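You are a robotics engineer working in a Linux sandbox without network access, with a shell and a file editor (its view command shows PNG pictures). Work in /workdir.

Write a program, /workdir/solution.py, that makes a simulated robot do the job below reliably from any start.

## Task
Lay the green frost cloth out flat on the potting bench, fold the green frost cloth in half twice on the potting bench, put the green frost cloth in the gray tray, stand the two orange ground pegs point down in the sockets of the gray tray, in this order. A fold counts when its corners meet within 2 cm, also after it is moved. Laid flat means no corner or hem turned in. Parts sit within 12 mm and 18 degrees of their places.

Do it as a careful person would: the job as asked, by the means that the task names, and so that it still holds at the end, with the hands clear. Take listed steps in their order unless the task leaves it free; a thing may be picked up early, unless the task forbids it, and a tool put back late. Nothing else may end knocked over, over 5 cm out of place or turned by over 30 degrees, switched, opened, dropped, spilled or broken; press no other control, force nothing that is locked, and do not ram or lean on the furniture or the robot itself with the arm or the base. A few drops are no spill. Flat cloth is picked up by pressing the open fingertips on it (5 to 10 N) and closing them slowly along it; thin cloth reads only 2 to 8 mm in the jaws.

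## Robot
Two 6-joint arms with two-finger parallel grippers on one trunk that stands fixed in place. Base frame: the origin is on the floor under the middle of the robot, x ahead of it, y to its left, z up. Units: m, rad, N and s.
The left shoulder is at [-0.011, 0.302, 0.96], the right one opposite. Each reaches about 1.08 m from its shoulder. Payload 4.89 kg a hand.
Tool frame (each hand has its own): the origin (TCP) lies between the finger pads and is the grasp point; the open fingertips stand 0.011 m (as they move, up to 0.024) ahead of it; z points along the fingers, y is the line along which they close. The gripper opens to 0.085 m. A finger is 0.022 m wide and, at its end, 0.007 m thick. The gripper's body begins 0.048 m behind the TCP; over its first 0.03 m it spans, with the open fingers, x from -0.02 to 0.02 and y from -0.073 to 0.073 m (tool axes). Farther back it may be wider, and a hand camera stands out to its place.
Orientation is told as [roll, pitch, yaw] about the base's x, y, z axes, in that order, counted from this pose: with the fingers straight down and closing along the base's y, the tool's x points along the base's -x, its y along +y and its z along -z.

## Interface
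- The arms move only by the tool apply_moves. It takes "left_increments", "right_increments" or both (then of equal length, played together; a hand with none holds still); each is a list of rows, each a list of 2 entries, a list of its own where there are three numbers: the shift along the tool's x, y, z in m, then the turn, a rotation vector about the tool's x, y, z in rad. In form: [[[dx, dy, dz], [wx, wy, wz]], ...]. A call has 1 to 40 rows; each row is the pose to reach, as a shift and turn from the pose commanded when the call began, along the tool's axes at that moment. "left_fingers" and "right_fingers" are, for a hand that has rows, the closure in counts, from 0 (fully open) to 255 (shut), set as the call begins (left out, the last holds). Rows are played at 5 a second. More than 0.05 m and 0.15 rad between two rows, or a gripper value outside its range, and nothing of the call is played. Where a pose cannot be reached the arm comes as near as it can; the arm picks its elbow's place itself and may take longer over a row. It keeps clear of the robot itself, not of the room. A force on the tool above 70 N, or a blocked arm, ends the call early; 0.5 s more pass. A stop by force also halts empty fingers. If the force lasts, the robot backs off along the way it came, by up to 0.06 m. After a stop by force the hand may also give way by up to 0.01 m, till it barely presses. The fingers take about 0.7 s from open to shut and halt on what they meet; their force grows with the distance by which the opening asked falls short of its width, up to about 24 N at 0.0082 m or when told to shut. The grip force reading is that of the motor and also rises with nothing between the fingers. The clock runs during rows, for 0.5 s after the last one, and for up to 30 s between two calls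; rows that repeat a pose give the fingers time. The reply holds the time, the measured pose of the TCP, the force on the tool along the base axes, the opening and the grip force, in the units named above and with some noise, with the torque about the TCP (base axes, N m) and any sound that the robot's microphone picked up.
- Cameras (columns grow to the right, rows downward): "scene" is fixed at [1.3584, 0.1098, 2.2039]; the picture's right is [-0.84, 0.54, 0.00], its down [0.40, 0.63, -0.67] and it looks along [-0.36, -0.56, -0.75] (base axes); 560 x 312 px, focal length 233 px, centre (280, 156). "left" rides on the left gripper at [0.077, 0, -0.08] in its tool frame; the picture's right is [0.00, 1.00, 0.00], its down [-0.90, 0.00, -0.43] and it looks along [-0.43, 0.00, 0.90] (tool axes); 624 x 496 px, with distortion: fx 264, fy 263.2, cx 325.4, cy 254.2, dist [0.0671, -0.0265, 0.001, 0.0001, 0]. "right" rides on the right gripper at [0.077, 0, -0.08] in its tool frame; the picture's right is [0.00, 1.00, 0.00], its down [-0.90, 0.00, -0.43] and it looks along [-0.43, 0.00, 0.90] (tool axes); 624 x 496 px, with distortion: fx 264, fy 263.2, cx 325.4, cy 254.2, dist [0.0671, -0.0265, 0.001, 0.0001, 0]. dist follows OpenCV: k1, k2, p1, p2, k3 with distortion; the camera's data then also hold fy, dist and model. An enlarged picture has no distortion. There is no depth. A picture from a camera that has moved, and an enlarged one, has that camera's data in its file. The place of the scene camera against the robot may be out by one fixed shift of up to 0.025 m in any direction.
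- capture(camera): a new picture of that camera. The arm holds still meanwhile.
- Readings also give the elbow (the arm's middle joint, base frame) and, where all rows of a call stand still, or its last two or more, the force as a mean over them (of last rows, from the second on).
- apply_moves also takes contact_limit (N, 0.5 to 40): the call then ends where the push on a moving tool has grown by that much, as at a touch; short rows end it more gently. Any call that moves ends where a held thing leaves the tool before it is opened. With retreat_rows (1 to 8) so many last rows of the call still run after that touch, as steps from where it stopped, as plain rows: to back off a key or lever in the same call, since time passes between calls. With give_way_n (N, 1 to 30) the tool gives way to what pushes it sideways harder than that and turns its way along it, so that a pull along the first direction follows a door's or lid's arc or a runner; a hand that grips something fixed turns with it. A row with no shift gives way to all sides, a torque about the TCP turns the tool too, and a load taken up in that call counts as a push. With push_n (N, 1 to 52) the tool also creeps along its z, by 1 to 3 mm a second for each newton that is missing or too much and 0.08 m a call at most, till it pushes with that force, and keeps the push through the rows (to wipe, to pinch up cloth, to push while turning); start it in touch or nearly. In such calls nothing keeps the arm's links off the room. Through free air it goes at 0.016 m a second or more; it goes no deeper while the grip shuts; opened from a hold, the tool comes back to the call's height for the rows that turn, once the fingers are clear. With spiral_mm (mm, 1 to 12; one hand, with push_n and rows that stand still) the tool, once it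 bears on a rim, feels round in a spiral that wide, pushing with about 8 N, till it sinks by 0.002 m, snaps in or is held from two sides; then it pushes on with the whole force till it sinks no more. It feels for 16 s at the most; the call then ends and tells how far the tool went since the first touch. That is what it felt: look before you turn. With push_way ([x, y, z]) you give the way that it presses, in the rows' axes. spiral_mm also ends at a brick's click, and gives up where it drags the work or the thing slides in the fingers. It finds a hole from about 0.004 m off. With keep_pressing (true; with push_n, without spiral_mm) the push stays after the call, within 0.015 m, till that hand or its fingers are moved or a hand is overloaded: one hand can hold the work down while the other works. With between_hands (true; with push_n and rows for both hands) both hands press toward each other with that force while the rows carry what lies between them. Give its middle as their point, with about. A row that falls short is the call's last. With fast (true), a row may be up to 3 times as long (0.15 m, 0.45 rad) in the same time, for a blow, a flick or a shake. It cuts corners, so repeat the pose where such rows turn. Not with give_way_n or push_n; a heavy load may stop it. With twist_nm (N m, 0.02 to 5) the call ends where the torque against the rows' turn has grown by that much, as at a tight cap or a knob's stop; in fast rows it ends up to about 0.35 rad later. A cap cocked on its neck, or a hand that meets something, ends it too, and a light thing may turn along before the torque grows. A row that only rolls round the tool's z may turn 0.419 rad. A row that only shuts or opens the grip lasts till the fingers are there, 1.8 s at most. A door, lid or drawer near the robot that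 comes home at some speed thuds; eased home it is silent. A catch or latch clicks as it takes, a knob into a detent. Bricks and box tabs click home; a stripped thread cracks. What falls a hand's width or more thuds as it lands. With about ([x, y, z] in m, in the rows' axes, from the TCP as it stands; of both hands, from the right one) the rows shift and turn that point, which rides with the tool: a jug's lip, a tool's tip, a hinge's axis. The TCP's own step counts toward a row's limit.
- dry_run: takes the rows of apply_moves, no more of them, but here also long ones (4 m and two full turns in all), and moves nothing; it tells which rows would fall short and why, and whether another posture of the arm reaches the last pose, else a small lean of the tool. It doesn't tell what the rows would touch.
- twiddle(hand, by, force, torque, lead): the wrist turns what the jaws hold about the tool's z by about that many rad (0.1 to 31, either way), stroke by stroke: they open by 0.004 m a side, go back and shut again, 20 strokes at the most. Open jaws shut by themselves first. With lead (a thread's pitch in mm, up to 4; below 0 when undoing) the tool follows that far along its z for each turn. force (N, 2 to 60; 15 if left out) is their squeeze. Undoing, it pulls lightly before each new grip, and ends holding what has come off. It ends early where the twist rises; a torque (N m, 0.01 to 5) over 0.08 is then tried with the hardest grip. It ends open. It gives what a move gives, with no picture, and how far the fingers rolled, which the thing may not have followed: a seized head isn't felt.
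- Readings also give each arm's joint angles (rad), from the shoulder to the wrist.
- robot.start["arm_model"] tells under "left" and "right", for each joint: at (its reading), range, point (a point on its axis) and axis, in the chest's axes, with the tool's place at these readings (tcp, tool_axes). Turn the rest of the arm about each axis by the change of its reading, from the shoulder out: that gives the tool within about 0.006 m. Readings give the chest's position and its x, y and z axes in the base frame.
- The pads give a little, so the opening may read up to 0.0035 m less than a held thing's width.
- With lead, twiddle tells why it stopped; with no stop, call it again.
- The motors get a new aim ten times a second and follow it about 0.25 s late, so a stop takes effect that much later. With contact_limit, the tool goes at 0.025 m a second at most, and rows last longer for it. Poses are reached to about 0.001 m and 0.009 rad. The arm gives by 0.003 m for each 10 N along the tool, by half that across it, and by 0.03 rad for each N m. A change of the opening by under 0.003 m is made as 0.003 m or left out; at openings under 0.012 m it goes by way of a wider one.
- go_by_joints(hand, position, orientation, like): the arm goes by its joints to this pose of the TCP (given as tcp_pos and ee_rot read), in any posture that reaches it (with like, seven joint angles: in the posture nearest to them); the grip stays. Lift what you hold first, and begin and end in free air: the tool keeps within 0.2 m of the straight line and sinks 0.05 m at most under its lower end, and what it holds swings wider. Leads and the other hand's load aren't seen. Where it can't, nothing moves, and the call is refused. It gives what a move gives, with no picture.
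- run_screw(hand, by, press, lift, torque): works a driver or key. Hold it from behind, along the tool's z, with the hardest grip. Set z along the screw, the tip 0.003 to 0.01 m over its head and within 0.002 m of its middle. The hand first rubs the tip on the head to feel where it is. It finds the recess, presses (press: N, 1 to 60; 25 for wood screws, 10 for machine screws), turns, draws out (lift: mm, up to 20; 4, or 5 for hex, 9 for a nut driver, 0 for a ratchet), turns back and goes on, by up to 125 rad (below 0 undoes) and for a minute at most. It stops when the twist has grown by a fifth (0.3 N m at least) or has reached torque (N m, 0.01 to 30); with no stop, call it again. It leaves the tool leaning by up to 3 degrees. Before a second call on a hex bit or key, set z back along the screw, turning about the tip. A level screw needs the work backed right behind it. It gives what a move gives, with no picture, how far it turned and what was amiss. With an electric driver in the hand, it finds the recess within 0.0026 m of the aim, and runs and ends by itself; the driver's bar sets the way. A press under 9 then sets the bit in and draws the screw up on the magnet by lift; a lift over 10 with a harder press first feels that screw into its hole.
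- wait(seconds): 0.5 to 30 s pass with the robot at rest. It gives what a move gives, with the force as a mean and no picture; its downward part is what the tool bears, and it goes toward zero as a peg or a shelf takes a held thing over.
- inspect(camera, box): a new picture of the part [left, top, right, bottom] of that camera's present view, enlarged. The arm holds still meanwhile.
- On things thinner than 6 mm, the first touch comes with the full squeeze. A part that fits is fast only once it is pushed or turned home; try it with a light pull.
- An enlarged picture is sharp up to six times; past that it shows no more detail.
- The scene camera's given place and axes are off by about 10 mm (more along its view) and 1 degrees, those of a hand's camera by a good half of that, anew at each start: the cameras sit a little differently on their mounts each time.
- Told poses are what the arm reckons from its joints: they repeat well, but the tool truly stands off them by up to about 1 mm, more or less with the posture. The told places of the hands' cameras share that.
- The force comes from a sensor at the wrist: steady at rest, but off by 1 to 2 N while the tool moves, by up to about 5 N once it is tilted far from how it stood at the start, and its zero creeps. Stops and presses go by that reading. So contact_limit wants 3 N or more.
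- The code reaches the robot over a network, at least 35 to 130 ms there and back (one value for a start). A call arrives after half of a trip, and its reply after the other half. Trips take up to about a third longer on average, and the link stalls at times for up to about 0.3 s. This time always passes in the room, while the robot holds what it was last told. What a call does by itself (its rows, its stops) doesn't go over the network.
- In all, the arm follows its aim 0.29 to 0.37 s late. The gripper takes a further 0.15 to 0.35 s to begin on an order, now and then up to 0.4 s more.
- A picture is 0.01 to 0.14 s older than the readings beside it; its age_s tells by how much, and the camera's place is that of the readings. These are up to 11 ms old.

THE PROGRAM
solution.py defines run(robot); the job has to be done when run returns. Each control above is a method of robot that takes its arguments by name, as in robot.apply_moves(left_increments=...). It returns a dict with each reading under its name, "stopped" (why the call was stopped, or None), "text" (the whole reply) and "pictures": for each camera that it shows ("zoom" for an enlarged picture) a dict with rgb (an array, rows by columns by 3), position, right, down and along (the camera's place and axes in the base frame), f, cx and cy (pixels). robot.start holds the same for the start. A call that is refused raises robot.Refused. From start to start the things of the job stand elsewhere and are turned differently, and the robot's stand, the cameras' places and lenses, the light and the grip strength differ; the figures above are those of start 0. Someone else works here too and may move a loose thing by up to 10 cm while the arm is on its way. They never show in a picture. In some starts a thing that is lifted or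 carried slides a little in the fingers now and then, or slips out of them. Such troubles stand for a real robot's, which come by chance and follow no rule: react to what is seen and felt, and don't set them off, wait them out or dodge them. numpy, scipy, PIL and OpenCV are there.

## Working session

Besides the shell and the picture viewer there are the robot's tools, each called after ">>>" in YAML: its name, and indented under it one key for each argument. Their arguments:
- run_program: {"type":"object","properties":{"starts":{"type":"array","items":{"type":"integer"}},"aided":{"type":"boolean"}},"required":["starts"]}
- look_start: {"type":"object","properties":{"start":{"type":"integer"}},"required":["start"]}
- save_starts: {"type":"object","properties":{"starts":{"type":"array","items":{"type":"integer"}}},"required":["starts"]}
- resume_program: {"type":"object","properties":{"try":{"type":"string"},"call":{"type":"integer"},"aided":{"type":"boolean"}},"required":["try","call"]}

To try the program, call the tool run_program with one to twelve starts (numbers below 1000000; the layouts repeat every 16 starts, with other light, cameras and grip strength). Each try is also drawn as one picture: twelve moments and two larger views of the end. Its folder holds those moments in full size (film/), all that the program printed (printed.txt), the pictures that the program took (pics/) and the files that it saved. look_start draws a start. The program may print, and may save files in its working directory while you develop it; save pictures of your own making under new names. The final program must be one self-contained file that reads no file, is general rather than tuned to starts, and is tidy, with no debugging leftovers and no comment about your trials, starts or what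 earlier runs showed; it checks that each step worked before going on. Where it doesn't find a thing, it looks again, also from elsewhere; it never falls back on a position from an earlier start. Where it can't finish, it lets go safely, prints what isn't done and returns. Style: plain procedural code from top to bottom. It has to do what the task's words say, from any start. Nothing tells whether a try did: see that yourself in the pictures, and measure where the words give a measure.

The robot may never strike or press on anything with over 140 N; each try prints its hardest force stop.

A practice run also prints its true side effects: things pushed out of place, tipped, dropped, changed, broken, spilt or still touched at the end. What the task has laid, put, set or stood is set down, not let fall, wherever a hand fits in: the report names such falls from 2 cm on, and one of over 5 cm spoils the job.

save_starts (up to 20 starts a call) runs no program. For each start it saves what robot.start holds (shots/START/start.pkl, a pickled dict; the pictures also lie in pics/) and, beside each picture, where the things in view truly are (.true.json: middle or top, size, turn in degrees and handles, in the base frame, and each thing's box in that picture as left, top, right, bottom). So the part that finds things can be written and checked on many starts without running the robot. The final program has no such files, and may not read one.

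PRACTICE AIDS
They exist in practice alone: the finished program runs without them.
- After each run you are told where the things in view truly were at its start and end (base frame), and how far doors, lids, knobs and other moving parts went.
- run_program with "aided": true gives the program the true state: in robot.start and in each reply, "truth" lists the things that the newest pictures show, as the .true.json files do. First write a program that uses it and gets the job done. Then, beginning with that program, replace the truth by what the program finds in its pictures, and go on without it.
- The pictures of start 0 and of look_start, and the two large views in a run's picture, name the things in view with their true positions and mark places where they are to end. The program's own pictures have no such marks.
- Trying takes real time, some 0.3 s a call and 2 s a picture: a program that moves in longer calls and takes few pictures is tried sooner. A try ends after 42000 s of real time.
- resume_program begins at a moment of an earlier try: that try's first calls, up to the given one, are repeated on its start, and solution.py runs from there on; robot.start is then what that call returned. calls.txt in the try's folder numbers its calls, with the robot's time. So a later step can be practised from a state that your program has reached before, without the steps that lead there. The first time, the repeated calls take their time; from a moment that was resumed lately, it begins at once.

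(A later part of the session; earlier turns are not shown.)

```bash
cd /workdir; cat dev/mk.sh; cat dev/core.py
```

```text
#!/bin/sh
cd /workdir; cat dev/core.py dev/dbg.py $(for x in "$@"; do echo dev/$x.py; done) > solution.py; python3 -m py_compile solution.py
from types import SimpleNamespace

import cv2
import numpy as np
from scipy.ndimage import gaussian_filter1d, maximum_filter1d
from scipy.optimize import least_squares
from scipy.spatial.distance import cdist
from scipy.spatial.transform import Rotation

HANDS = ("left", "right")
DOWN = np.diag([-1.0, 1.0, -1.0])
SHORT, LONG = 0.374, 0.453
EDGE, FAR, SIDE = -0.264, 0.138, -0.195
RIGHTWARD, DRAG = np.array([0.0, -1.0]), np.array([0.914, -0.407])
PLUMB = np.pi / 2
TIP, SWIFT = 0.024, 0.1
BOTTLE = np.array([(0.056, -0.78, height) for height in (0.05, 0.1, 0.15, 0.2)])
RIM = 0.063
SOCKET = (-0.157, 0.06)
FINGERS_ROW = 318
S = SimpleNamespace()


class Unfinished(Exception):
    """A step could not be done."""


# ---------------------------------------------------------------- geometry

def unit(v):
    return np.asarray(v, float) / np.linalg.norm(v)


def heading(v):
    return np.arctan2(v[1], v[0])


def along(angle):
    return np.array([np.cos(angle), np.sin(angle)])


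def wrap(angle):
    return (angle + np.pi) % (2 * np.pi) - np.pi


def cross(a, b):
    return a[..., 0] * b[..., 1] - a[..., 1] * b[..., 0]


def to_bench(point):
    return S.axes.T @ (np.asarray(point) - S.origin)


def set_frame(origin, yaw):
    """Work in the frame with this origin and yaw from now on."""
    S.origin, S.axes = np.array(origin, float), Rotation.from_euler("z", yaw).as_matrix()
    S.shoulder = {h: to_bench(np.add(S.robot.start["chest position"], S.robot.start["arm_model"][h]["point"][0]))
                  for h in HANDS}
    S.aim, S.told = {}, {}
    for hand in HANDS:
        take_bearings(hand, 0.0)


def take_bearings(hand, yaw_near):
    """Make the pose that a hand has the one that it is meant to have."""
    place, axes = S.told[hand] = tool(hand)
    roll, pitch, yaw = Rotation.from_matrix(axes @ DOWN).as_euler("xyz")
    S.aim[hand] = np.array([*place, yaw_near + wrap(yaw - yaw_near), -pitch, roll])


def tool(hand):
    axes = Rotation.from_euler("xyz", S.now[hand + "_ee_rot"]).as_matrix() @ DOWN
    return to_bench(S.now[hand + "_tcp_pos"]), S.axes.T @ axes


def attitude(yaw=0.0, tilt=0.0, roll=0.0):
    return Rotation.from_euler("xyz", [roll, -tilt, yaw]).as_matrix() @ DOWN


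def arm_span(hand, place, axes):
    """How far upper arm and forearm must stretch for a tool pose, and the arm's bearing."""
    wrist = place - 0.242 * axes[:, 2] - S.shoulder[hand]
    offset = -0.134 if hand == "left" else 0.134
    bearing = heading(wrist) - np.arcsin(np.clip(offset / np.hypot(*wrist[:2]), -1, 1))
    side = np.array([*along(bearing + np.pi / 2), 0])
    return np.linalg.norm(wrist - offset * side - 0.1 * unit(np.cross(axes[:, 2], side))), bearing


def bearing_to(hand, spot):
    return arm_span(hand, np.array([*spot[:2], 0.0]), DOWN)[1]


def skeleton(hand, place, axes):
    """Points along the middle of an arm's links for a tool pose."""
    span, bearing = arm_span(hand, place, axes)
    side = np.array([*along(bearing + np.pi / 2), 0])
    base, offset, centre = S.shoulder[hand], (-0.134 if hand == "left" else 0.134) * side, place - 0.242 * axes[:, 2]
    wrist = centre - 0.1 * unit(np.cross(axes[:, 2], side))
    way, run = unit(wrist - offset - base), min(0.425, (span ** 2 + 0.425 ** 2 - 0.392 ** 2) / (2 * span))
    elbow = base + run * way + np.sqrt(0.425 ** 2 - run ** 2) * np.cross(way, side)
    joints = [base, base + offset, elbow + offset, elbow, wrist - offset, wrist, centre, place + axes @ [0.03, 0, -0.07]]
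    return np.concatenate([np.linspace(a, b, 10) for a, b in zip(joints, joints[1:])])


def strain(hand, place, axes):
    """By how much a tool pose is too far out, too near the arm's base or too near the bottle, and where to lean."""
    links, (span, bearing) = skeleton(hand, place, axes), arm_span(hand, place, axes)
    outward = np.array([*along(bearing), (place - links[0])[2]])
    cramped = max(0.18 - cdist(links[60:], links[:20]).min(), 0.2 - np.hypot(*(links[60] - links[0])[:2]), 0.161 - span)
    return max((span - 0.805, outward), (cramped, (links[0] - place) * [1, 1, 0]),
               (0.105 - cdist(links[30:], BOTTLE).min(), np.array([0, -1, 0])), key=lambda pair: pair[0])


def reaching(hand, pose, most=1.6):
    """The tool's place and axes for a pose, leaning about the fingertips as far as the arm demands."""
    axes, options = attitude(*pose[3:]), []
    tips = pose[:3] + TIP * axes[:, 2]
    for _ in np.arange(0, most, 0.03):
        place = tips - TIP * axes[:, 2]
        excess, way = strain(hand, place, axes)
        options.append((excess, place, axes))
        if excess < 0:
            break
        axes = Rotation.from_rotvec(0.03 * unit(np.cross(axes[:, 2], way))).as_matrix() @ axes
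    return min(options, key=lambda option: option[0])[1:]


def clearance(poses):
    """The least distance between the two arms' links, with the hands at these poses or else where they are."""
    return cdist(*(skeleton(h, *reaching(h, np.array(poses.get(h, S.aim[h]), float))) for h in HANDS)).min()


def within_reach(hand, pose):
    """Whether a hand can take a pose just as it is given."""
    return strain(hand, np.array(pose[:3]), attitude(*pose[3:]))[0] < 0 and abs(pose[3] - bearing_to(hand, pose)) < 2.8


def farthest(hand, y, z, lean):
    """How far over the bench a hand gets along a line, leaning by no more than so much."""
    for x in np.arange(0.2, EDGE, -0.01):
        if strain(hand, *reaching(hand, np.array([x, y, z + TIP, 0, 0, 0]), lean))[0] < 0:
            break
    return x


# ------------------------------------------------------------------ motion

def act(name, **args):
    reply = getattr(S.robot, name)(**args)
    if "left_tcp_pos" in reply:
        S.now = reply
    return reply


def between(hand, start, end, share):
    """A pose part of the way from one to another, passing wide of the arm's base."""
    pose, base = start + share * (end - start), S.shoulder[hand][:2]
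    radius = max(np.linalg.norm(pose[:2] - base), min(0.3, *(np.linalg.norm(p[:2] - base) for p in (start, end))))
    return np.array([*(base + radius * unit(pose[:2] - base)), *pose[2:]])


def move(step=0.045, fingers=None, settle=0, pressed=False, options=None, returning=False, **ways):
    """Lead hands through poses (x, y, z, yaw, tilt, roll); what is None or left out stays. True if undisturbed."""
    pace, origin = max(1.0, step / 0.045), {h: [tuple(S.aim[h])] for h in ways}
    rows = {h: [S.told[h] if pressed else tool(h)] for h in ways}
    for leg in zip(*ways.values()):
        ends = {h: np.array([old if new is None else new for old, new in zip(S.aim[h], [*pose] + [None] * 6)])
                for h, pose in zip(ways, leg)}
        count = max(max(np.linalg.norm((ends[h] - S.aim[h])[:3]) / step,
                        np.linalg.norm((ends[h] - S.aim[h])[3:]) / (0.13 * pace)) for h in ways)
        for share in [*np.linspace(0, 1, int(count) + 2)[1:], 1.0][:None if pace > 1 and count > 0.1 else -1]:
            poses = {h: reaching(h, between(h, S.aim[h], ends[h], share)) for h in ways}
            gaps = {h: (place - rows[h][-1][0], Rotation.from_matrix(rows[h][-1][1].T @ axes).as_rotvec())
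                    for h, (place, axes) in poses.items()}
            parts = 1 + int(max(max(np.linalg.norm(shift) / 0.048, np.linalg.norm(turn) / 0.14)
                                for shift, turn in gaps.values()) / pace)
            for hand, (shift, turn) in gaps.items():
                for _ in range(parts):
                    place, axes = rows[hand][-1]
                    rows[hand].append((place + shift / parts, axes @ Rotation.from_rotvec(turn / parts).as_matrix()))
        S.aim.update(ends)
    rows = {h: way + way[-1:] * settle for h, way in rows.items()}
    for first in range(0, len(next(iter(rows.values()))) - 1, 39):
        args = dict(options or {}, fast=True) if pace > 1 else dict(options or {})
        for hand, way in rows.items():
            place, axes = way[first]
            args[hand + "_increments"] = [[(axes.T @ (p - place)).tolist(),
                                           Rotation.from_matrix(axes.T @ a).as_rotvec().tolist()]
                                          for p, a in way[first + 1:first + 40]]
            S.told[hand] = way[:first + 40][-1]
            if fingers is not None:
                args[hand + "_fingers"] = fingers
        reply = act("apply_moves", **args)
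        if reply["stopped"] or max(np.linalg.norm(tool(h)[0] - S.told[h][0]) for h in ways) > 0.012:
            for hand in ways:
                take_bearings(hand, S.aim[hand][3])
            if "other arm" in reply["text"] and not returning:
                move(returning=True, **origin)
            return False
    return True


def can_go(hand, *poses):
    """Whether the robot says that a hand gets through these poses just as they are given."""
    place, axes = tool(hand)
    rows = [[(axes.T @ (pose[:3] - place)).tolist(), Rotation.from_matrix(axes.T @ attitude(*pose[3:])).as_rotvec().tolist()]
            for pose in np.array(poses)]
    return "short" not in S.robot.dry_run(**{hand + "_increments": rows})["text"]


def other(hand):
    return HANDS[hand == "left"]


def parked(hand):
    """A pose for an idle hand, out of the other's way."""
    x, y = S.shoulder[hand][:2]
    spot = (max(x + 0.15, -0.45), min(y + 0.42, 0.67)) if hand == "left" else (max(x + 0.32, -0.25), -0.8)
    return (*spot, 0.36, 0.0, 0.0, 0.0)


def lift(hand, height):
    """The waypoint straight above a hand that is at least so high."""
    return None, None, max(S.aim[hand][2], height)


def park(hand):
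    if np.linalg.norm(S.aim[hand] - parked(hand)) > 0.01:
        move(**{hand: [lift(hand, 0.2), parked(hand)]}, step=SWIFT, fingers=0)


def grip(hands, fingers, rows=2, **options):
    args = {}
    for hand in hands:
        args[hand + "_increments"] = [[[0, 0, 0], [0, 0, 0]]] * rows
        args[hand + "_fingers"] = fingers
    act("apply_moves", **args, **options)


def counts(opening):
    return int(round(255 * (1 - opening / 0.0853)))


# ------------------------------------------------------------------ seeing

def camera(picture, fix):
    """Place and axes of the camera in the working frame, with its mount's error taken out."""
    axes = S.axes.T @ np.array([picture["right"], picture["down"], picture["along"]]).T
    return to_bench(picture["position"]) + axes @ fix[:3], axes @ Rotation.from_rotvec(fix[3:]).as_matrix()


def project(picture, fix, points):
    place, axes = camera(picture, fix)
    seen = (points - place) @ axes
    x, y = (np.clip(seen[..., i] / np.maximum(seen[..., 2], 1e-3), -1.5, 1.5) for i in (0, 1))
    k1, k2, p1, p2, k3 = picture.get("dist", np.zeros(5))
    r = x * x + y * y
    radial = 1 + k1 * r + k2 * r ** 2 + k3 * r ** 3
    x, y = x * radial + 2 * p1 * x * y + p2 * (r + 2 * x * x), y * radial + p1 * (r + 2 * y * y) + 2 * p2 * x * y
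    return np.stack([picture["cx"] + picture["f"] * x, picture["cy"] + picture.get("fy", picture["f"]) * y], -1)


def top_view(picture, fix, middle, half, height, cell):
    """The picture drawn onto a level square (columns along x, rows along y), and which cells it shows."""
    ticks = np.arange(-half, half, cell)
    x, y = np.meshgrid(middle[0] + ticks, middle[1] + ticks)
    pixels = project(picture, fix, np.dstack([x, y, np.full_like(x, height)])).astype(np.float32)
    rgb = cv2.remap(np.ascontiguousarray(picture["rgb"]), pixels, None, cv2.INTER_CUBIC)
    shown = (pixels > 1).all(-1) & (pixels < np.array(picture["rgb"].shape[1::-1]) - 2).all(-1)
    return SimpleNamespace(rgb=rgb, shown=shown, pixels=pixels, corner=np.array(middle[:2]) - half, cell=cell, x=x, y=y)


def logs_of(view):
    return np.log(cv2.GaussianBlur(view.rgb.astype(np.float32), (0, 0), 1.0) + 6).transpose(2, 0, 1)


def green_of(view):
    """Cells that are greener than the bench round them, in light or shade."""
    red, green, blue = logs_of(view)
    tint = green - (red + blue) / 2
    ground = np.median(np.append(tint[view.shown & (tint < 0.12)], 0.02))
    mask = ((tint > ground + 0.075) & (green > red - 0.05) & view.shown).astype(np.uint8)
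    return cv2.morphologyEx(cv2.medianBlur(mask, 3), cv2.MORPH_CLOSE, np.ones((3, 3)))


def outline_of(view, mask):
    """The largest patch's border, counterclockwise, a point every millimetre; None without one."""
    borders = cv2.findContours(mask, cv2.RETR_EXTERNAL, cv2.CHAIN_APPROX_NONE)[0]
    border = max(borders, key=cv2.contourArea, default=None)
    if border is None or cv2.contourArea(border) * view.cell ** 2 < 0.0004:
        return None
    line = gaussian_filter1d(border[:, 0] * view.cell + view.corner, 1.0, axis=0, mode="wrap")
    line = line if cross(line, np.roll(line, -1, 0)).sum() > 0 else line[::-1]
    length = np.concatenate([[0], np.cumsum(np.linalg.norm(np.diff(line, axis=0), axis=1))])
    return np.stack([np.interp(np.arange(0, length[-1], 0.001), length, line[:, i]) for i in (0, 1)], 1)


def straight_run(line):
    """How many millimetres of a line run straight from its start."""
    for length in range(10, min(len(line) // 2, 600), 5):
        if np.abs(cross(line[:length] - line[0], unit(line[length] - line[0]))).max() > 0.0012 + 0.000025 * length:
            break
    return length


def corners_of(line):
    """The outline's points that may be corners of the cloth, with their inward direction and a merit."""
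    back, ahead = line - np.roll(line, 16, 0), np.roll(line, -16, 0) - line
    turn = np.arctan2(cross(back, ahead), (back * ahead).sum(1))
    found = []
    for index in np.flatnonzero((turn > 0.9) & (turn == maximum_filter1d(turn, 25, mode="wrap"))):
        onward = np.roll(line, -index, 0)
        sides = onward[4:], onward[::-1][3:]
        a, b = (unit(side[12:20].mean(0) - side[:8].mean(0)) for side in sides)
        angle = np.arctan2(cross(a, b), a @ b)
        if not 0.3 < angle < 2.4:
            continue
        tip = sides[0][:20].mean(0) + a * cross(sides[1][:20].mean(0) - sides[0][:20].mean(0), b) / cross(a, b)
        blunt = np.linalg.norm(line - tip, axis=1).min() * np.tan(angle / 2)
        runs = [straight_run(side) / 1000 for side in sides]
        merit = -abs(angle - 1.55) / 0.25 - max(0, blunt - 0.0012) / 0.001 + np.log(min(*runs, 0.08) / 0.02)
        found.append(SimpleNamespace(place=tip if blunt < 0.003 and angle > 1.1 else line[index], inward=unit(a + b),
                                     index=index, angle=angle, blunt=blunt, runs=runs, merit=merit))
    return found


def orange_of(view):
    red, green, blue = logs_of(view)
    return np.minimum(red - blue, 3 * (red - green)) * view.shown


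def pegs_in(view):
    """The orange pegs lying in a view: the middle of each and the way its point shows."""
    orange, found = orange_of(view), []
    for level in (0.6, 0.52, 0.7, 0.45, 0.85, 0.39, 0.33, 0.27, 1.0, 0.22):
        labels = cv2.connectedComponents((orange > level).astype(np.uint8))[1]
        for label in np.flatnonzero(np.abs(np.bincount(labels.ravel()) * view.cell ** 2 - 0.0018) < 0.0009):
            cells = np.stack([view.x[labels == label], view.y[labels == label]], 1)
            middle = cells.mean(0)
            way = np.linalg.svd(cells - middle, full_matrices=False)[2][0]
            run, side = (cells - middle) @ way, cross(way, cells - middle)
            place = middle + way * (run.max() + run.min()) / 2
            if (0.088 < np.ptp(run) < 0.115 and 0.02 < np.ptp(side) < 0.042
                    and all(np.linalg.norm(place - peg.place) > 0.02 for peg in found)):
                found.append(SimpleNamespace(place=place, way=way * np.sign(run.max() + run.min())))
    return found


def shade_of(view):
    """A function that gives the view's brightness, on a logarithmic scale, at places."""
    shade = np.log(cv2.cvtColor(view.rgb, cv2.COLOR_RGB2GRAY).astype(np.float32) + 10)
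    shade = cv2.GaussianBlur(shade, (0, 0), 0.0006 / view.cell)
    return lambda points: cv2.remap(shade, ((points - view.corner) / view.cell).astype(np.float32), None,
                                    cv2.INTER_LINEAR, borderMode=cv2.BORDER_REPLICATE)


def rings_in(view):
    """Places that look like a socket's mouth in a view drawn at its height, with their merits, the best first."""
    at, grid = shade_of(view), np.dstack([view.x, view.y])
    rings = sum(np.tanh((at(grid + 0.012 * way) - at(grid + 0.0085 * way)) / 0.2)
                for way in along(np.arange(16) * np.pi / 8).T) / 16 * view.shown
    rings = cv2.GaussianBlur(rings.astype(np.float32), (0, 0), 0.0007 / view.cell)
    peaks = (rings == cv2.dilate(rings, np.ones((15, 15)))) & (rings > 0.35)
    return sorted(zip(grid[peaks], rings[peaks]), key=lambda ring: -ring[1])[:25]


def tray_in(view):
    """The tray's middle, yaw and sockets in a view drawn at the height of its rim; None if it does not show."""
    at, rings, best = shade_of(view), rings_in(view), (0.9, None)
    for left, left_merit in rings:
        for right, right_merit in rings:
            if abs(np.linalg.norm(left - right) - 2 * SOCKET[1]) < 0.006:
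                across = unit(left - right)
                ahead = np.array([across[1], -across[0]])
                middle = (left + right) / 2 - SOCKET[0] * ahead
                walls = middle + np.array([np.outer(np.linspace(-0.13, 0.0, 30), ahead) + side * 0.122 * across
                                           for side in (1, -1)])
                rim = np.tanh(np.ptp([at(walls + shift * across) for shift in np.linspace(-0.004, 0.004, 7)], axis=0) / 0.3)
                merit = min(left_merit, right_merit) + rim.mean(1).min()
                if merit > best[0]:
                    best = merit, SimpleNamespace(middle=middle, yaw=heading(ahead), sockets=[left, right], merit=merit)
    return best[1]


def landmarks(picture):
    """Distinct spots on the bench in a picture: their rays in the camera's axes, looks and bearings."""
    place, axes = camera(picture, np.zeros(6))
    view = top_view(picture, np.zeros(6), place, 1.3 * place[2], 0.0, place[2] / 300)
    usable = (cv2.erode(view.shown.astype(np.uint8), np.ones((9, 9))) > 0) & (view.pixels[..., 1] < FINGERS_ROW)
    usable &= (view.x > EDGE) & (view.x < 0.2) & (view.y > -0.75)
    keys, looks = cv2.SIFT_create(2000, contrastThreshold=0.006).detectAndCompute(
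        cv2.cvtColor(view.rgb, cv2.COLOR_RGB2GRAY), usable.astype(np.uint8))
    spots = np.array([[*((np.array(k.pt) - 0.25) * view.cell + view.corner), 0] for k in keys]).reshape(-1, 3)
    return SimpleNamespace(spots=spots, rays=(spots - place) @ axes, looks=looks, angles=np.radians([k.angle for k in keys]))


def mount_error(pictures):
    """The camera's shift and turn on its mount that make the pictures agree, and how many spots bear it out."""
    marks, pairs = [landmarks(p) for p in pictures], []
    for i, a in enumerate(marks):
        for j, b in enumerate(marks[:i]):
            if min(len(a.spots), len(b.spots)) > 1:
                same = np.array([(m.queryIdx, m.trainIdx) for m, n in cv2.BFMatcher().knnMatch(a.looks, b.looks, k=2)
                                 if m.distance < 0.8 * n.distance], int).reshape(-1, 2).T
                same = same[:, (np.linalg.norm(a.spots[same[0]] - b.spots[same[1]], axis=1) < 0.04)
                            & (np.cos(a.angles[same[0]] - b.angles[same[1]]) > 0.9)]
                pairs.append(((i, a.rays[same[0]]), (j, b.rays[same[1]])))

    def misses(fix):
        cameras, gaps = [camera(p, fix) for p in pictures], [0.05 * fix]
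        for pair in pairs:
            ends = []
            for index, rays in pair:
                place, rays = cameras[index][0], rays @ cameras[index][1].T
                ends.append(place[:2] - rays[:, :2] * place[2] / rays[:, 2:])
            gaps.append((ends[0] - ends[1]).ravel())
        return np.concatenate(gaps)

    fix = np.zeros(6)
    for scale in (0.01, 0.003, 0.001, 0.0005):
        fix = least_squares(misses, fix, loss="cauchy", f_scale=scale, x_scale=0.01).x
    return fix, (np.abs(misses(fix)[6:]).reshape(-1, 2).max(1) < 0.001).sum()


def snap(hand):
    return act("capture", camera=hand)["pictures"][hand]


def enlarged(hand, middle, half, height):
    """A sharp picture of a level square, from where the hand stands."""
    lens = dict(S.lens[hand])
    place, axes = tool(hand)
    lens.update(position=S.origin + S.axes @ (place + axes @ S.mount[hand][0]),
                **dict(zip(("right", "down", "along"), (S.axes @ axes @ S.mount[hand][1]).T)))
    pixels = project(lens, S.fix[hand], np.array([[middle[0] + a, middle[1] + b, height]
                                                  for a in (-half, 0, half) for b in (-half, 0, half)]))
    low, high = np.maximum(pixels.min(0), 0), np.minimum(pixels.max(0), [lens["rgb"].shape[1], FINGERS_ROW])
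    return act("inspect", camera=hand, box=[int(v) for v in (*low, *high)])["pictures"]["zoom"]


def zoom(hand, middle, half, height=0.002, cell=0.001):
    return top_view(enlarged(hand, middle, half, height), S.fix[hand], middle, half, height, cell)


def eye_pose(hand, eye, *angles):
    """The pose that puts the hand's camera at a place."""
    return (*(np.array(eye) - attitude(*angles) @ S.mount[hand][0]), *angles, *[0] * (3 - len(angles)))


# ------------------------------------------------------------------ survey

def wake(robot):
    S.robot, S.now = robot, robot.start
    set_frame((0, 0, 0.8), 0.0)
    S.lens = {h: robot.start["pictures"][h] for h in HANDS}
    S.fix = {h: np.zeros(6) for h in HANDS}
    S.mount = {}
    for hand in HANDS:
        (place, axes), (eye, eye_axes) = tool(hand), camera(S.lens[hand], S.fix[hand])
        S.mount[hand] = axes.T @ (eye - place), axes.T @ eye_axes


def find_kit():
    """Take the bench's frame roughly from the two pegs, seen from high above."""
    for ahead, aside, yaw in ((0.5, 0.0, 0.0), (0.6, 0.15, 0.3), (0.42, -0.15, -0.3), (0.65, -0.1, 0.0)):
        move(left=[(ahead, aside + 0.25, 0.47, yaw)], right=[(ahead, aside - 0.3, 0.47, yaw)], fingers=0, settle=1)
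        for hand in HANDS:
            pegs = pegs_in(top_view(snap(hand), S.fix[hand], (0.6, 0.0), 0.8, 0.022, 0.002))
            for a in pegs:
                for b in pegs:
                    gap = b.place - a.place
                    if 0.1 < np.linalg.norm(gap) < 0.18 and a.way @ b.way < -0.9 and cross(a.place, gap) > 0:
                        yaw = heading(gap) - np.pi / 2
                        set_frame((*((a.place + b.place) / 2 + 0.227 * along(yaw)), S.origin[2]), yaw)
                        return
    raise Unfinished("the pegs and the tray were not found")


def survey():
    """Measure the bench's height, the cameras' mounts and the tray, whose middle becomes the frame's origin."""
    find_kit()
    move(left=[(-0.21, 0.2, 0.3, 0.0), (None, None, 0.055)], right=[(-0.05, -0.45, 0.4, 0.0), ()], fingers=255)
    if move(left=[(None, None, -0.02)], step=0.01, options={"contact_limit": 4}):
        raise Unfinished("the bench was not felt")
    S.origin[2] += tool("left")[0][2] - TIP
    S.aim["left"][2] = TIP
    move(left=[(None, None, 0.25)])
    eyes = {"left": (-0.2, 0.06, 0.32), "right": (-0.1, -0.45, 0.32)}
    pictures = {h: [] for h in HANDS}
    for angles in ((1.0, -0.2, 0.0), (0.0, -0.2, 0.4), (0.0, -0.2, -0.4), (-0.9, -0.2, 0.0), (0.0, 0.1, 0.0)):
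        move(**{h: [eye_pose(h, eyes[h], *angles)] for h in HANDS}, fingers=0, settle=2)
        for hand in HANDS:
            pictures[hand].append(snap(hand))
    for hand in HANDS:
        S.fix[hand], support = mount_error(pictures[hand])
        note('fix', hand, (S.fix[hand] * 1000).round(1), support)
    tray = find_tray()
    set_frame(S.origin + S.axes @ [*tray.middle, 0], heading(S.axes[:, 0]) + tray.yaw)


def find_tray():
    for x, y, z, yaw in ((-0.2, 0.0, 0.32, 0.0), (-0.17, 0.06, 0.36, 0.4), (-0.25, -0.05, 0.42, -0.3)):
        move(left=[eye_pose("left", (x, y, z), yaw, 0.0)], fingers=0, settle=1)
        tray = tray_in(zoom("left", (-0.1, 0.0), 0.2, RIM, 0.0007))
        if tray:
            return tray
    raise Unfinished("the tray was not found")


# ------------------------------------------------------------------- cloth

def overview():
    """The cloth's outline, seen by the right hand from above the free part of the bench."""
    for y, height, half in ((-0.45, 0.52, 0.36), (-0.35, 0.6, 0.5), (-0.55, 0.58, 0.5)):
        for x in np.arange(max(-0.12, S.shoulder["right"][0] + 0.45), -0.5, -0.02):
            pose = eye_pose("right", (x, y, height), 0.0, np.arctan2(np.array([-0.3, 0.22]) - x, height).mean() - 0.18)
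            if within_reach("right", pose):
                break
        move(right=[lift("right", 0.15), pose], step=SWIFT, fingers=0, settle=1)
        view = zoom("right", (-0.04, y - 0.02), half)
        line = outline_of(view, green_of(view) * ((view.x < -0.01) | (view.y > -0.725)) * (view.x < 0.25))
        shown('over', view, line)
        if line is not None:
            return line
    raise Unfinished("the cloth was not found")


def roomy(spot, yaw, tilt):
    """Whether the hand's camera stays clear of the bench, the kit and the things beyond the free part."""
    x, y, z = np.array([*spot, 0]) + attitude(yaw, tilt) @ [0.1, 0, -0.104]
    return z > (0.1 if y > -0.16 else 0.06) and not (x > -0.04 and y < -0.7) and not (x > 0.15 and y > -0.25)


def pinch_attitude(hand, spots, closing, yaw_near=None):
    """Yaw and tilt, with level fingertips, that reach some spots and close as nearly as may be along a direction."""
    bearing, options = bearing_to(hand, spots[0]), []
    for half_turn in (0, np.pi):
        for skew in np.arange(-8, 9) / 10:
            yaw = bearing + wrap(heading(closing) - np.pi / 2 + half_turn + skew - bearing)
            for tilt in np.arange(-8, 4) / 10:
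                cost = 2 * abs(skew) + abs(tilt) + 0.15 * abs(yaw - (bearing if yaw_near is None else yaw_near))
                options.append((cost, yaw, tilt))
    for _, yaw, tilt in sorted(options):
        if (roomy(spots[0], yaw, tilt)
                and all(within_reach(hand, tips_at(spot, z, yaw, tilt)) for spot in spots for z in (0.0, 0.03))
                and all(clearance({hand: tips_at(spots[0], z, yaw, tilt)}) > 0.175 for z in (0.0, 0.1))):
            return yaw, tilt
    return None


def tips_at(spot, height, yaw, tilt, roll=0.0):
    """The pose that has the shut fingertips at a height over a spot."""
    return (*(np.array([*spot, height]) - TIP * attitude(yaw, tilt, roll)[:, 2]), yaw, tilt, roll)


def tips_of(hand):
    place, axes = tool(hand)
    return place + TIP * axes[:, 2]


def holds(hand):
    return 0.0008 < S.now[hand + "_opening"] < 0.02


def rise(hand, heights, **options):
    """Go straight up by these heights, counted from the commanded pose."""
    up = tool(hand)[1][2]
    act("apply_moves", **{hand + "_increments": [[(up * h).tolist(), [0, 0, 0]] for h in heights]}, **options)
    S.aim[hand][:3] = tool(hand)[0]


def standing(spot, height, opening, yaw, tilt, roll):
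    """The pose that has the point between the fingertips over a spot and their lowest edge at a height."""
    axes = attitude(yaw, tilt, roll)
    ahead = TIP - 0.057 + np.sqrt(0.057 ** 2 - (opening / 2 - 0.0063) ** 2)
    drop = 0.011 * abs(axes[2, 0]) + (opening / 2 + 0.007) * abs(axes[2, 1])
    return (*(np.array([*spot, height + drop]) - ahead * axes[:, 2]), yaw, tilt, roll)


def astride(hold, opening, height):
    """The pose with the inner finger on the cloth at the hold's depth and the outer one on the bench."""
    roll = hold.side * min(0.0016 * hold.layers / (opening + 0.007), 0.16)
    return standing(hold.place + (hold.depth - opening / 2) * hold.inward, height, opening, hold.yaw, hold.tilt, roll)


def hold_at(hand, place, inward, layers, depth, yaw_near=None):
    """How a hand may gather so many layers at a place on the cloth's edge; None if it cannot."""
    stance = pinch_attitude(hand, [place + share * depth * inward for share in (0.45, 1.0)], inward, yaw_near)
    return stance and SimpleNamespace(place=np.array(place[:2]), inward=inward, layers=layers, depth=depth, yaw=stance[0],
                                      tilt=stance[1], side=np.sign(along(stance[0] + np.pi / 2) @ inward))


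def gather(hand, hold):
    """Press the open fingertips astride the cloth's edge and sweep it up against the inner finger; tells the opening."""
    wide = hold.depth + 0.008; D.f = []
    move(**{hand: [lift(hand, 0.1), astride(hold, wide, 0.08), astride(hold, wide, 0.015)]}, fingers=counts(wide))
    move(**{hand: [astride(hold, wide, -0.003)]}, step=0.012, settle=1)
    for opening in np.linspace(wide, 0, 4 + (hold.layers > 1))[1:]:
        move(**{hand: [astride(hold, opening, -0.003)]}, fingers=counts(opening), pressed=True, settle=2)
        D.f.append(round(S.now[hand + '_force'][2]))
    move(**{hand: [astride(hold, 0.0, 0.012)]}, step=0.012, settle=1)
    note('   gather', hand, hold.depth, D.f, S.now[hand + "_opening"], near(hand))
    return S.now[hand + "_opening"]
```

```bash
cd /workdir; cat dev/flat.py
```

```text
def corners_within(view, line):
    """The outline's corners, but for those that the view's own border makes."""
    inside = cv2.erode(view.shown.astype(np.uint8), np.ones((21, 21)), borderValue=0)
    return [c for c in (corners_of(line) if line is not None else [])
            if inside[tuple(np.clip((c.place - view.corner) / view.cell, 0, len(inside) - 1).astype(int)[::-1])]]


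def blunt_corner(line, inward):
    """The outline's outermost point against a direction, taken for a corner that is turned in."""
    return SimpleNamespace(place=line[np.argmin(line @ inward)], inward=unit(inward), merit=-4.0)


def closer_look(hand, corner, yaw, tilt):
    """A corner as it shows from close above it, or None."""
    above = (*(np.array([*corner.place, 0.0]) - 0.125 * attitude(yaw, tilt)[:, 2]), yaw, tilt, 0.0)
    move(**{hand: [lift(hand, 0.12), above]}, step=SWIFT, fingers=0, settle=1)
    view = zoom(hand, corner.place, 0.07, cell=0.0005)
    line = outline_of(view, green_of(view))
    shown('close', view, line)
    if line is None or np.linalg.norm(line - corner.place, axis=1).min() > 0.03:
        return None
    alike = [c for c in corners_within(view, line) if np.linalg.norm(c.place - corner.place) < 0.035 and c.inward @ corner.inward > 0.7]
    blunt = blunt_corner(line[np.linalg.norm(line - corner.place, axis=1) < 0.035], corner.inward)
    return max(alike + [blunt], key=lambda c: c.merit)


def pick_corner(hand, corner, yaw_near=None):
    """Look at a corner from close by and gather it. A thin grip may hold the mere tip, so it is taken anew once."""
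    raised = False
    for depth in (0.04, 0.046, 0.052, 0.046):
        hold = hold_at(hand, corner.place, corner.inward, 1, depth, yaw_near)
        corner = hold and closer_look(hand, corner, hold.yaw, hold.tilt)
        hold = corner and hold_at(hand, corner.place, corner.inward, 1, depth, yaw_near)
        if not hold:
            note('   no stance', hand, corner and corner.place)
            return False
        opening = gather(hand, hold)
        if opening > (0.00135 if raised else 0.00175):
            return True
        raised = opening > 0.0008
        grip([hand], counts(0.04))
    return False


def slide(hand, start, shift):
    """Press the shut fingertips on the cloth and draw it along the bench."""
    stance = pinch_attitude(hand, [start + shift, start], RIGHTWARD)
    if stance:
        move(**{hand: [lift(hand, 0.1)] + [standing(start, z, 0.0, *stance, 0.0) for z in (0.07, 0.015)]}, fingers=255)
        move(**{hand: [standing(start, -0.004, 0.0, *stance, 0.0)]}, step=0.012, options={"contact_limit": 4})
        move(**{hand: [(None, None, S.aim[hand][2] - 0.002), (*(S.aim[hand][:2] + shift),)]}, step=0.02, settle=1)
        note('   slide', start.round(3), shift.round(3), S.now[hand + '_force'])
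        move(**{hand: [lift(hand, 0.1)]})


def turn_out(corner):
    """Stroke outward with one slanting fingertip just above the cloth, which opens a corner that lies turned in."""
    hold = hold_at("right", corner.place, corner.inward, 1, 0.04)

    def stroke(run, height):
        return standing(corner.place + run * corner.inward, height, 0.045, hold.yaw, hold.tilt, -0.45 * hold.side)

    move(right=[lift("right", 0.1), stroke(0.035, 0.07), stroke(0.035, 0.012)], fingers=counts(0.045))
    move(right=[stroke(0.035, -0.004)], step=0.012, options={"contact_limit": 4})
    level = S.aim["right"][2] - stroke(0.035, 0.0)[2] + 0.0025
    move(right=[stroke(0.035, level), stroke(-0.04, level), stroke(-0.045, 0.03), stroke(-0.02, 0.08)], step=0.012)
    note('   turn out', corner.place.round(3), round(level, 4))


def let_go(*hands, opening=0.06):
    grip(hands, counts(opening), rows=3)
    move(**{h: [(None, None, S.aim[h][2] + 0.1)] for h in hands})


# ------------------------------------------------- the cloth in both hands

def by_hem(left, across, span, way):
    """Ways for the hands that hold a hem from its left end on, through (distance ahead, height, the cloth's slope)."""
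    ahead, ways = np.array([-across[1], across[0]]), {h: [] for h in HANDS}
    for forward, height, slope in way:
        for hand, side in zip(HANDS, (-1, 1)):
            square = round(np.cos(S.turn[hand]))
            yaw = heading(across) + S.turn[hand] + side * abs(square) * np.arctan(np.cos(slope))
            tilt = -side * square * np.arcsin(np.sin(slope) / np.sqrt(2))
            roll = -0.35 * np.cos(yaw) if hand == "left" and not square else 0.0
            run = span / 2 + side * (span / 2 - 0.01 * np.cos(slope) ** 2)
            ways[hand].append(tips_at(left + forward * ahead + run * across, height, yaw, tilt, roll))
    return ways


def carry(span, way, **options):
    """Lead the held hem, square to the bench, through (x, height, the cloth's slope)."""
    return move(**by_hem(np.array([0.0, SIDE - 0.02 * (span < 0.378)]), RIGHTWARD, span, way), **options)


def both_hold():
    return all(holds(h) for h in HANDS)


def hang(slope, longest):
    """Lift the cloth in both hands, turn it square to the bench and draw it taut; tells the hands' distance or None."""
    left, right = (tips_of(h)[:2] for h in HANDS)
    span, top = np.linalg.norm(right - left) - 0.03, [(-0.17, LONG + 0.02, PLUMB)]
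    move(**by_hem(left, unit(right - left), span, [(0.0, 0.07, (3 * slope + PLUMB) / 4)]), step=0.04)
    if both_hold() and carry(span, top):
        carry(longest, top, step=0.004, options={"contact_limit": 3})
        span = np.linalg.norm(tips_of("left") - tips_of("right")) - 0.003
        note('span %.3f' % span, [(S.now[h + '_opening'], near(h), round(np.degrees(S.aim[h][3]))) for h in HANDS], S.now['right_force']); scene('hang', 0.25, 0.42)
        return span if both_hold() else None
    return None


def drop_of(span):
    """How far the cloth hangs down when it is held by a long hem or by a short one."""
    return SHORT if span > 0.378 else LONG


def trailing(start, travel, drop, low):
    """The way of a hem that lays the cloth hanging from it on the bench, touching down at a shallow angle."""
    runs = np.linspace(0, abs(travel), 9)
    heights = np.maximum(low, drop - np.interp(runs, (0, 0.05, 0.12, 0.205, 0.305, 0.6), (0.008, 0.026, 0.053, 0.118, 0.224, 0.65)))
    bends = np.minimum(2.4 * runs, np.interp(heights, (0.012, 0.07, 0.15, 0.26), (1.38, 1.0, 0.6, 0.33)))
    return [*zip(start + np.sign(travel) * runs, heights, PLUMB + np.sign(travel) * bends)]


def lay(span, start, end, low):
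    """Lay the hanging cloth on the bench from one x to another, and bring the held hem down there."""
    drop = drop_of(span)
    return (carry(span, [(start, drop + 0.02, PLUMB)], settle=4)
            and carry(span, trailing(start, end - start, drop, low) + [(end, low, PLUMB + 1.38 * np.sign(end - start))],
                      step=0.025, settle=1))


# ------------------------------------------------------------- laying flat

def usable(corner):
    x, y = corner.place
    return EDGE + 0.012 < x < 0.22 and -0.76 < y < -0.165 and hold_at("right", corner.place, corner.inward, 1, 0.04)


def comb(span):
    """Let the cloth down before the bench and draw it over the edge, which strokes its lower hem straight."""
    end = min(FAR, farthest("left", SIDE, 0.03, 0.65))
    carry(span, [(EDGE - 0.045, SHORT + 0.03, PLUMB)], settle=4)
    carry(span, [(EDGE - 0.045, min(0.3, end - EDGE - 0.05), PLUMB), (end - 0.08, 0.08, 2.5), (end, 0.025, 2.9)], step=0.025, settle=1)


def trailing_tips():
    """The corners of the cloth that lies before the left hand which the right may take next, the best first."""
    line = overview()
    tips = [c for c in corners_of(line) if c.inward[0] < -0.3 and c.merit > -4]
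    farthest_out = blunt_corner(line, [-1.0, 0.0])
    tips += [farthest_out] * all(np.linalg.norm(c.place - farthest_out.place) > 0.03 for c in tips)
    tips = [c for c in tips if c.place[0] > EDGE + 0.07 and usable(c)]
    note('tips', [(c.place.round(3), round(c.merit, 1)) for c in tips])
    return sorted(tips, key=lambda c: -np.clip(c.merit, -2.0, -0.5) - 10 * c.place[1])[:2]


def next_corner(span, triangle):
    """Lay the cloth down toward the robot and move the right hand on to a corner that trails next to the left one."""
    start = min(farthest("left", SIDE - 0.02, 0.29 if triangle else LONG, 1.6), farthest("right", SIDE, 0.0, 0.2) + 0.045, 0.1)
    if triangle:
        carry(span, [(min(start, 0.01), 0.315, PLUMB)], settle=4)
        carry(span, [(min(start, 0.01) - 0.14, 0.215, 1.25), (-0.235, 0.05, 0.6)], step=0.025)
    else:
        lay(span, start, -0.25, 0.05)
    if not both_hold():
        return False
    let_go("right")
    move(left=[(-0.27, -0.185) if triangle else (-0.29, -0.2) if start > 0.03 else (-0.36, -0.15)])
    S.turn = {"left": max(S.turn["left"] - np.pi, -1.25), "right": 0.0}
    tips = trailing_tips() if holds("left") else []
    for tip in tips:
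        if pick_corner("right", tip, -1.0):
            if S.now["right_opening"] < 0.0025 or tip is tips[-1]:
                return True
            let_go("right")
    return False


def spread(slope, longest):
    """With two corners in the hands, go on to a hem, the long one if it may be; True if the cloth was laid out by it."""
    span, fresh = hang(slope, longest), slope != PLUMB
    if span and not (fresh and span > 0.378):
        span, fresh = next_corner(span, not fresh) and hang(np.pi, 0.58), False
    if span and span > LONG + 0.015:
        span = next_corner(span, True) and hang(np.pi, 0.58)
    if not span or span > LONG + 0.015:
        return False
    if fresh and span > 0.405:
        comb(span)
    else:
        lay(span, EDGE + 0.01, min(0.05, farthest("left", SIDE - 0.02, 0.01, 0.5)), 0.09)
    scene('away', 0.05, 0.36)
    if not both_hold():
        return False
    let_go(*HANDS, opening=0.07)
    return True


def watch_edge():
    """The outline and corners of what lies on the bench by its front edge, as the left hand sees them."""
    view = zoom("left", (-0.16, -0.28), 0.16)
    line = outline_of(view, green_of(view) * (view.x > EDGE + 0.003))
    shown('tail', view)
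    return line, corners_within(view, line)


def take_tail():
    """Draw the cloth that hangs from the right hand over the bench's edge, and take its last corner in the left."""
    crossing, aside = np.array([EDGE, -0.235]), along(-0.9)
    for height in (0.38, 0.27):
        park("left")
        move(right=[(None, None, 0.32, None, 0, 0), (-0.2, -0.3, 0.62, 0.9), (*(crossing - 0.05 * DRAG),)], settle=4)
        move(right=[(None, None, height), (*(crossing + (height - 0.04) * DRAG), 0.24)], step=0.03)
        if not holds("right"):
            return False
        move(left=[eye_pose("left", (-0.25, -0.1, 0.3), 0.0, 0.0)], step=SWIFT, fingers=0, settle=1)
        for _ in range(6):
            line = watch_edge()[0]
            if line is None or line[:, 0].min() > EDGE + 0.025:
                break
            pull = 0.022 if line[:, 0].min() > EDGE + 0.006 else 0.045
            move(right=[(*(S.aim["right"][:3] + pull * np.array([*DRAG, 0.3])),)], step=0.02, settle=1)
        reach, height = min(np.linalg.norm(S.aim["right"][:2] - crossing), 0.46), S.aim["right"][2] - 0.05
        for more in (0.0, 0.06):
            move(right=[(*(crossing + (reach + more) * aside), height, 0.65)])
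            tail = min(watch_edge()[1], key=lambda c: c.place @ DRAG - 0.012 * max(c.merit, -3), default=None)
            note('tail', tail and (tail.place.round(3), round(tail.merit, 1)), near('right'))
            if not holds("right"):
                return False
            if tail and tail.place[0] > EDGE + 0.012 and -0.335 < tail.place[1] < -0.165:
                if pick_corner("left", tail, 0.8):
                    return True
                break
    move(right=[(None, None, 0.06)])
    let_go("right")
    return False


def hems_of(line):
    """Hems that lie straight between two sound corners, each as its corners in the outline's order."""
    corners = [c for c in corners_of(line) if c.merit > -1.5 and c.place[0] > EDGE + 0.008]
    hems = []
    for a, b in zip(corners, corners[1:] + corners[:1]):
        between = np.roll(line, -a.index, 0)[:(b.index - a.index) % len(line)]
        if (SHORT - 0.04 < np.linalg.norm(b.place - a.place) < LONG + 0.022
                and np.abs(cross(between - a.place, unit(b.place - a.place))).max() < 0.03):
            hems.append((a, b))
    return hems


def take_hem(hem):
    """Take the near hem's left and right corner in the two hands, or else nothing."""
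    left, right = hem
    way = heading(right.place - left.place)
    if not pick_corner("right", right, way + np.pi / 4):
        return False
    if clearance({"left": (*left.place, 0.12, 0.8, 0.3, 0.0)}) < 0.21:
        move(right=[tips_at(tips_of("right")[:2], 0.02, S.aim["right"][3], -0.55)])
    if not pick_corner("left", left, 0.8):
        let_go("right")
        return False
    S.turn = {"left": np.pi * round((S.aim["left"][3] - way + np.pi / 4) / np.pi), "right": 0.0}
    return True


def box_of(line):
    """The outline's near left, far left, far right and near right corners."""
    return np.array([line[np.argmax(line @ way)] for way in ([-1, 1], [1, 1], [1, -1], [-1, -1])])


def area_of(line):
    return cross(line, np.roll(line, -1, 0)).sum() / 2


def blunt_corners(line):
    """The middles of the open cloth's corners that are not sound."""
    sound, blunt = [c.place for c in corners_of(line) if c.merit > -1.5], []
    for inward in map(unit, ([-1, 1], [-1, -1], [1, -1], [1, 1])):
        place = line[line @ inward < (line @ inward).min() + 0.004].mean(0)
        if all(np.linalg.norm(place - corner) > 0.03 for corner in sound):
            blunt.append(SimpleNamespace(place=place, inward=inward))
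    return blunt


def tidy_up(line, stroked):
    """If the cloth lies open by a long hem, turn out a corner or draw it away from the bench's edge; True if so."""
    box = box_of(line)
    far, lags = box[1:3], FAR - box[1:3, 0]
    if not (LONG - 0.06 < far[0, 1] - far[1, 1] < LONG + 0.02 and area_of(line) > -0.85 * area_of(box)):
        return False
    overhangs = line[:, 0].min() < EDGE + 0.014
    ears = [c for c in blunt_corners(line) if not times_in(stroked, c.place) and usable(c)]
    aside = np.clip(SIDE + 0.005 - LONG / 2 - far[:, 1].mean(), -0.03, 0.03)
    if ears and len(stroked) < 5 and (overhangs or area_of(line) > 0.92 * SHORT * LONG):
        stroked.append(ears[0].place)
        look('right', ears[0].place, 0.06, 'ear', 0.2)
        turn_out(ears[0])
        look('right', ears[0].place, 0.06, 'earout', 0.2)
    elif overhangs and lags.min() > 0.03:
        middle = line[np.argmin(np.linalg.norm(line - far.mean(0), axis=1))]
        slide("right", middle - [0.03, 0.0], np.array([lags.min() - 0.01, aside]))
    elif overhangs and lags.max() > 0.004:
        side = lags.argmax()
        slide("right", far[side] + [-0.025, 0.025 if side else -0.025], np.array([min(lags[side] + 0.012, 0.06), aside / 2]))
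    else:
        return False
    return True


def near_hem(line):
    """The two ends of the outline's near side, be they sound corners or not; None if they make no hem."""
    ends = []
    for inward in ([1.0, -1.0], [1.0, 1.0]):
        blunt = blunt_corner(line, inward)
        ends.append(max([blunt] + [c for c in corners_of(line) if np.linalg.norm(c.place - blunt.place) < 0.025
                                   and c.inward @ blunt.inward > 0.8], key=lambda c: c.merit))
    hem = ends[1].place - ends[0].place
    return ends if 0.27 < -hem[1] < LONG + 0.02 and abs(hem[0]) < 0.15 else None


def draw_off_board(hem):
    """If a hem's left corner lies on the board, draw the hem to the right by its other corner."""
    left, right = hem
    if left.place[1] < -0.168 or not usable(right):
        return False
    slide("right", right.place + 0.035 * right.inward, (left.place[1] + 0.21) * RIGHTWARD)
    return True


def lies_flat(line):
    box = box_of(line)
    return (len(hems_of(line)) == 4 and area_of(line) > 0.965 * SHORT * LONG
            and np.linalg.norm(box[0] - box[3]) > LONG - 0.025 and box[0, 1] > -0.3)


def take_any(line, tried):
    """Take the likeliest corner in the right hand, or else any part of the cloth's edge."""
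    corner = max(filter(usable, corners_of(line)), key=lambda c: c.merit - 3 * times_in(tried, c.place), default=None)
    if corner and times_in(tried, corner.place) < 2:
        tried.append(corner.place)
        pick_corner("right", corner)
        return
    sides = np.roll(line, -8, 0) - np.roll(line, 8, 0)
    edge = [SimpleNamespace(place=place, inward=along(heading(side) + np.pi / 2)) for place, side in zip(line[::20], sides[::20])]
    edge.sort(key=lambda e: times_in(tried, e.place) - np.linalg.norm(e.place - line.mean(0)))
    spot = next(filter(usable, edge), None)
    if spot is None:
        raise Unfinished("the cloth lies out of reach")
    tried.append(spot.place)
    gather("right", hold_at("right", spot.place, spot.inward, 1, 0.04))


def times_in(tried, place):
    return sum(np.linalg.norm(place - earlier) < 0.015 for earlier in tried)


def clear_hands():
    """Put down what the left hand holds, unless the right holds it too, and get that hand out of the way."""
    if both_hold():
        let_go("left")
    elif holds("left"):
        park("right")
        y = next((y for y in (-0.33, -0.28) if clearance({"left": (-0.17, y, 0.56, 0, 0, 0)}) > 0.19), -0.24)
        move(left=[(None, None, 0.3, None, 0, 0), (-0.17, y, 0.56, 0.0)], settle=2)
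        move(left=[(None, None, 0.25), (min(0.0, farthest("left", y, 0.0, 0.5)), y, 0.05)], step=0.035)
        let_go("left")
    park("left")


def lay_flat():
    """Open the cloth till it lies flat with a long hem toward the robot; tells its outline."""
    tried, stroked, laid, passes = [], [], False, 0
    for _ in range(60):
        clear_hands()
        if not holds("right"):
            line = overview()
            note('area %.3f' % (area_of(line) / SHORT / LONG), 'hems', len(hems_of(line)), [((c.place * 1000).round().astype(int).tolist(), round(float(c.merit), 1)) for c in corners_of(line) if c.merit > -2.5][:5])
            if lies_flat(line):
                return line
            if S.now['time'] - D.t0 > D.cap: raise Unfinished('slow')
            if tidy_up(line, stroked):
                continue
            hem = near_hem(line) if area_of(line) > (0.35 if laid else 0.55) * SHORT * LONG else None
            stroked, passes = [], passes + 1
            if hem and passes < 6 and draw_off_board(hem):
                continue
            if hem and passes < 6 and all(map(usable, hem)):
                laid = not take_hem(hem) or spread(0.0, np.linalg.norm(hem[0].place - hem[1].place) + 0.04)
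                continue
            take_any(line, tried)
        laid, passes = False, 0
        if holds("right") and take_tail():
            S.turn = {h: np.pi / 2 for h in HANDS}
            laid = spread(PLUMB, 0.6)
    raise Unfinished("the cloth does not lie flat")
```

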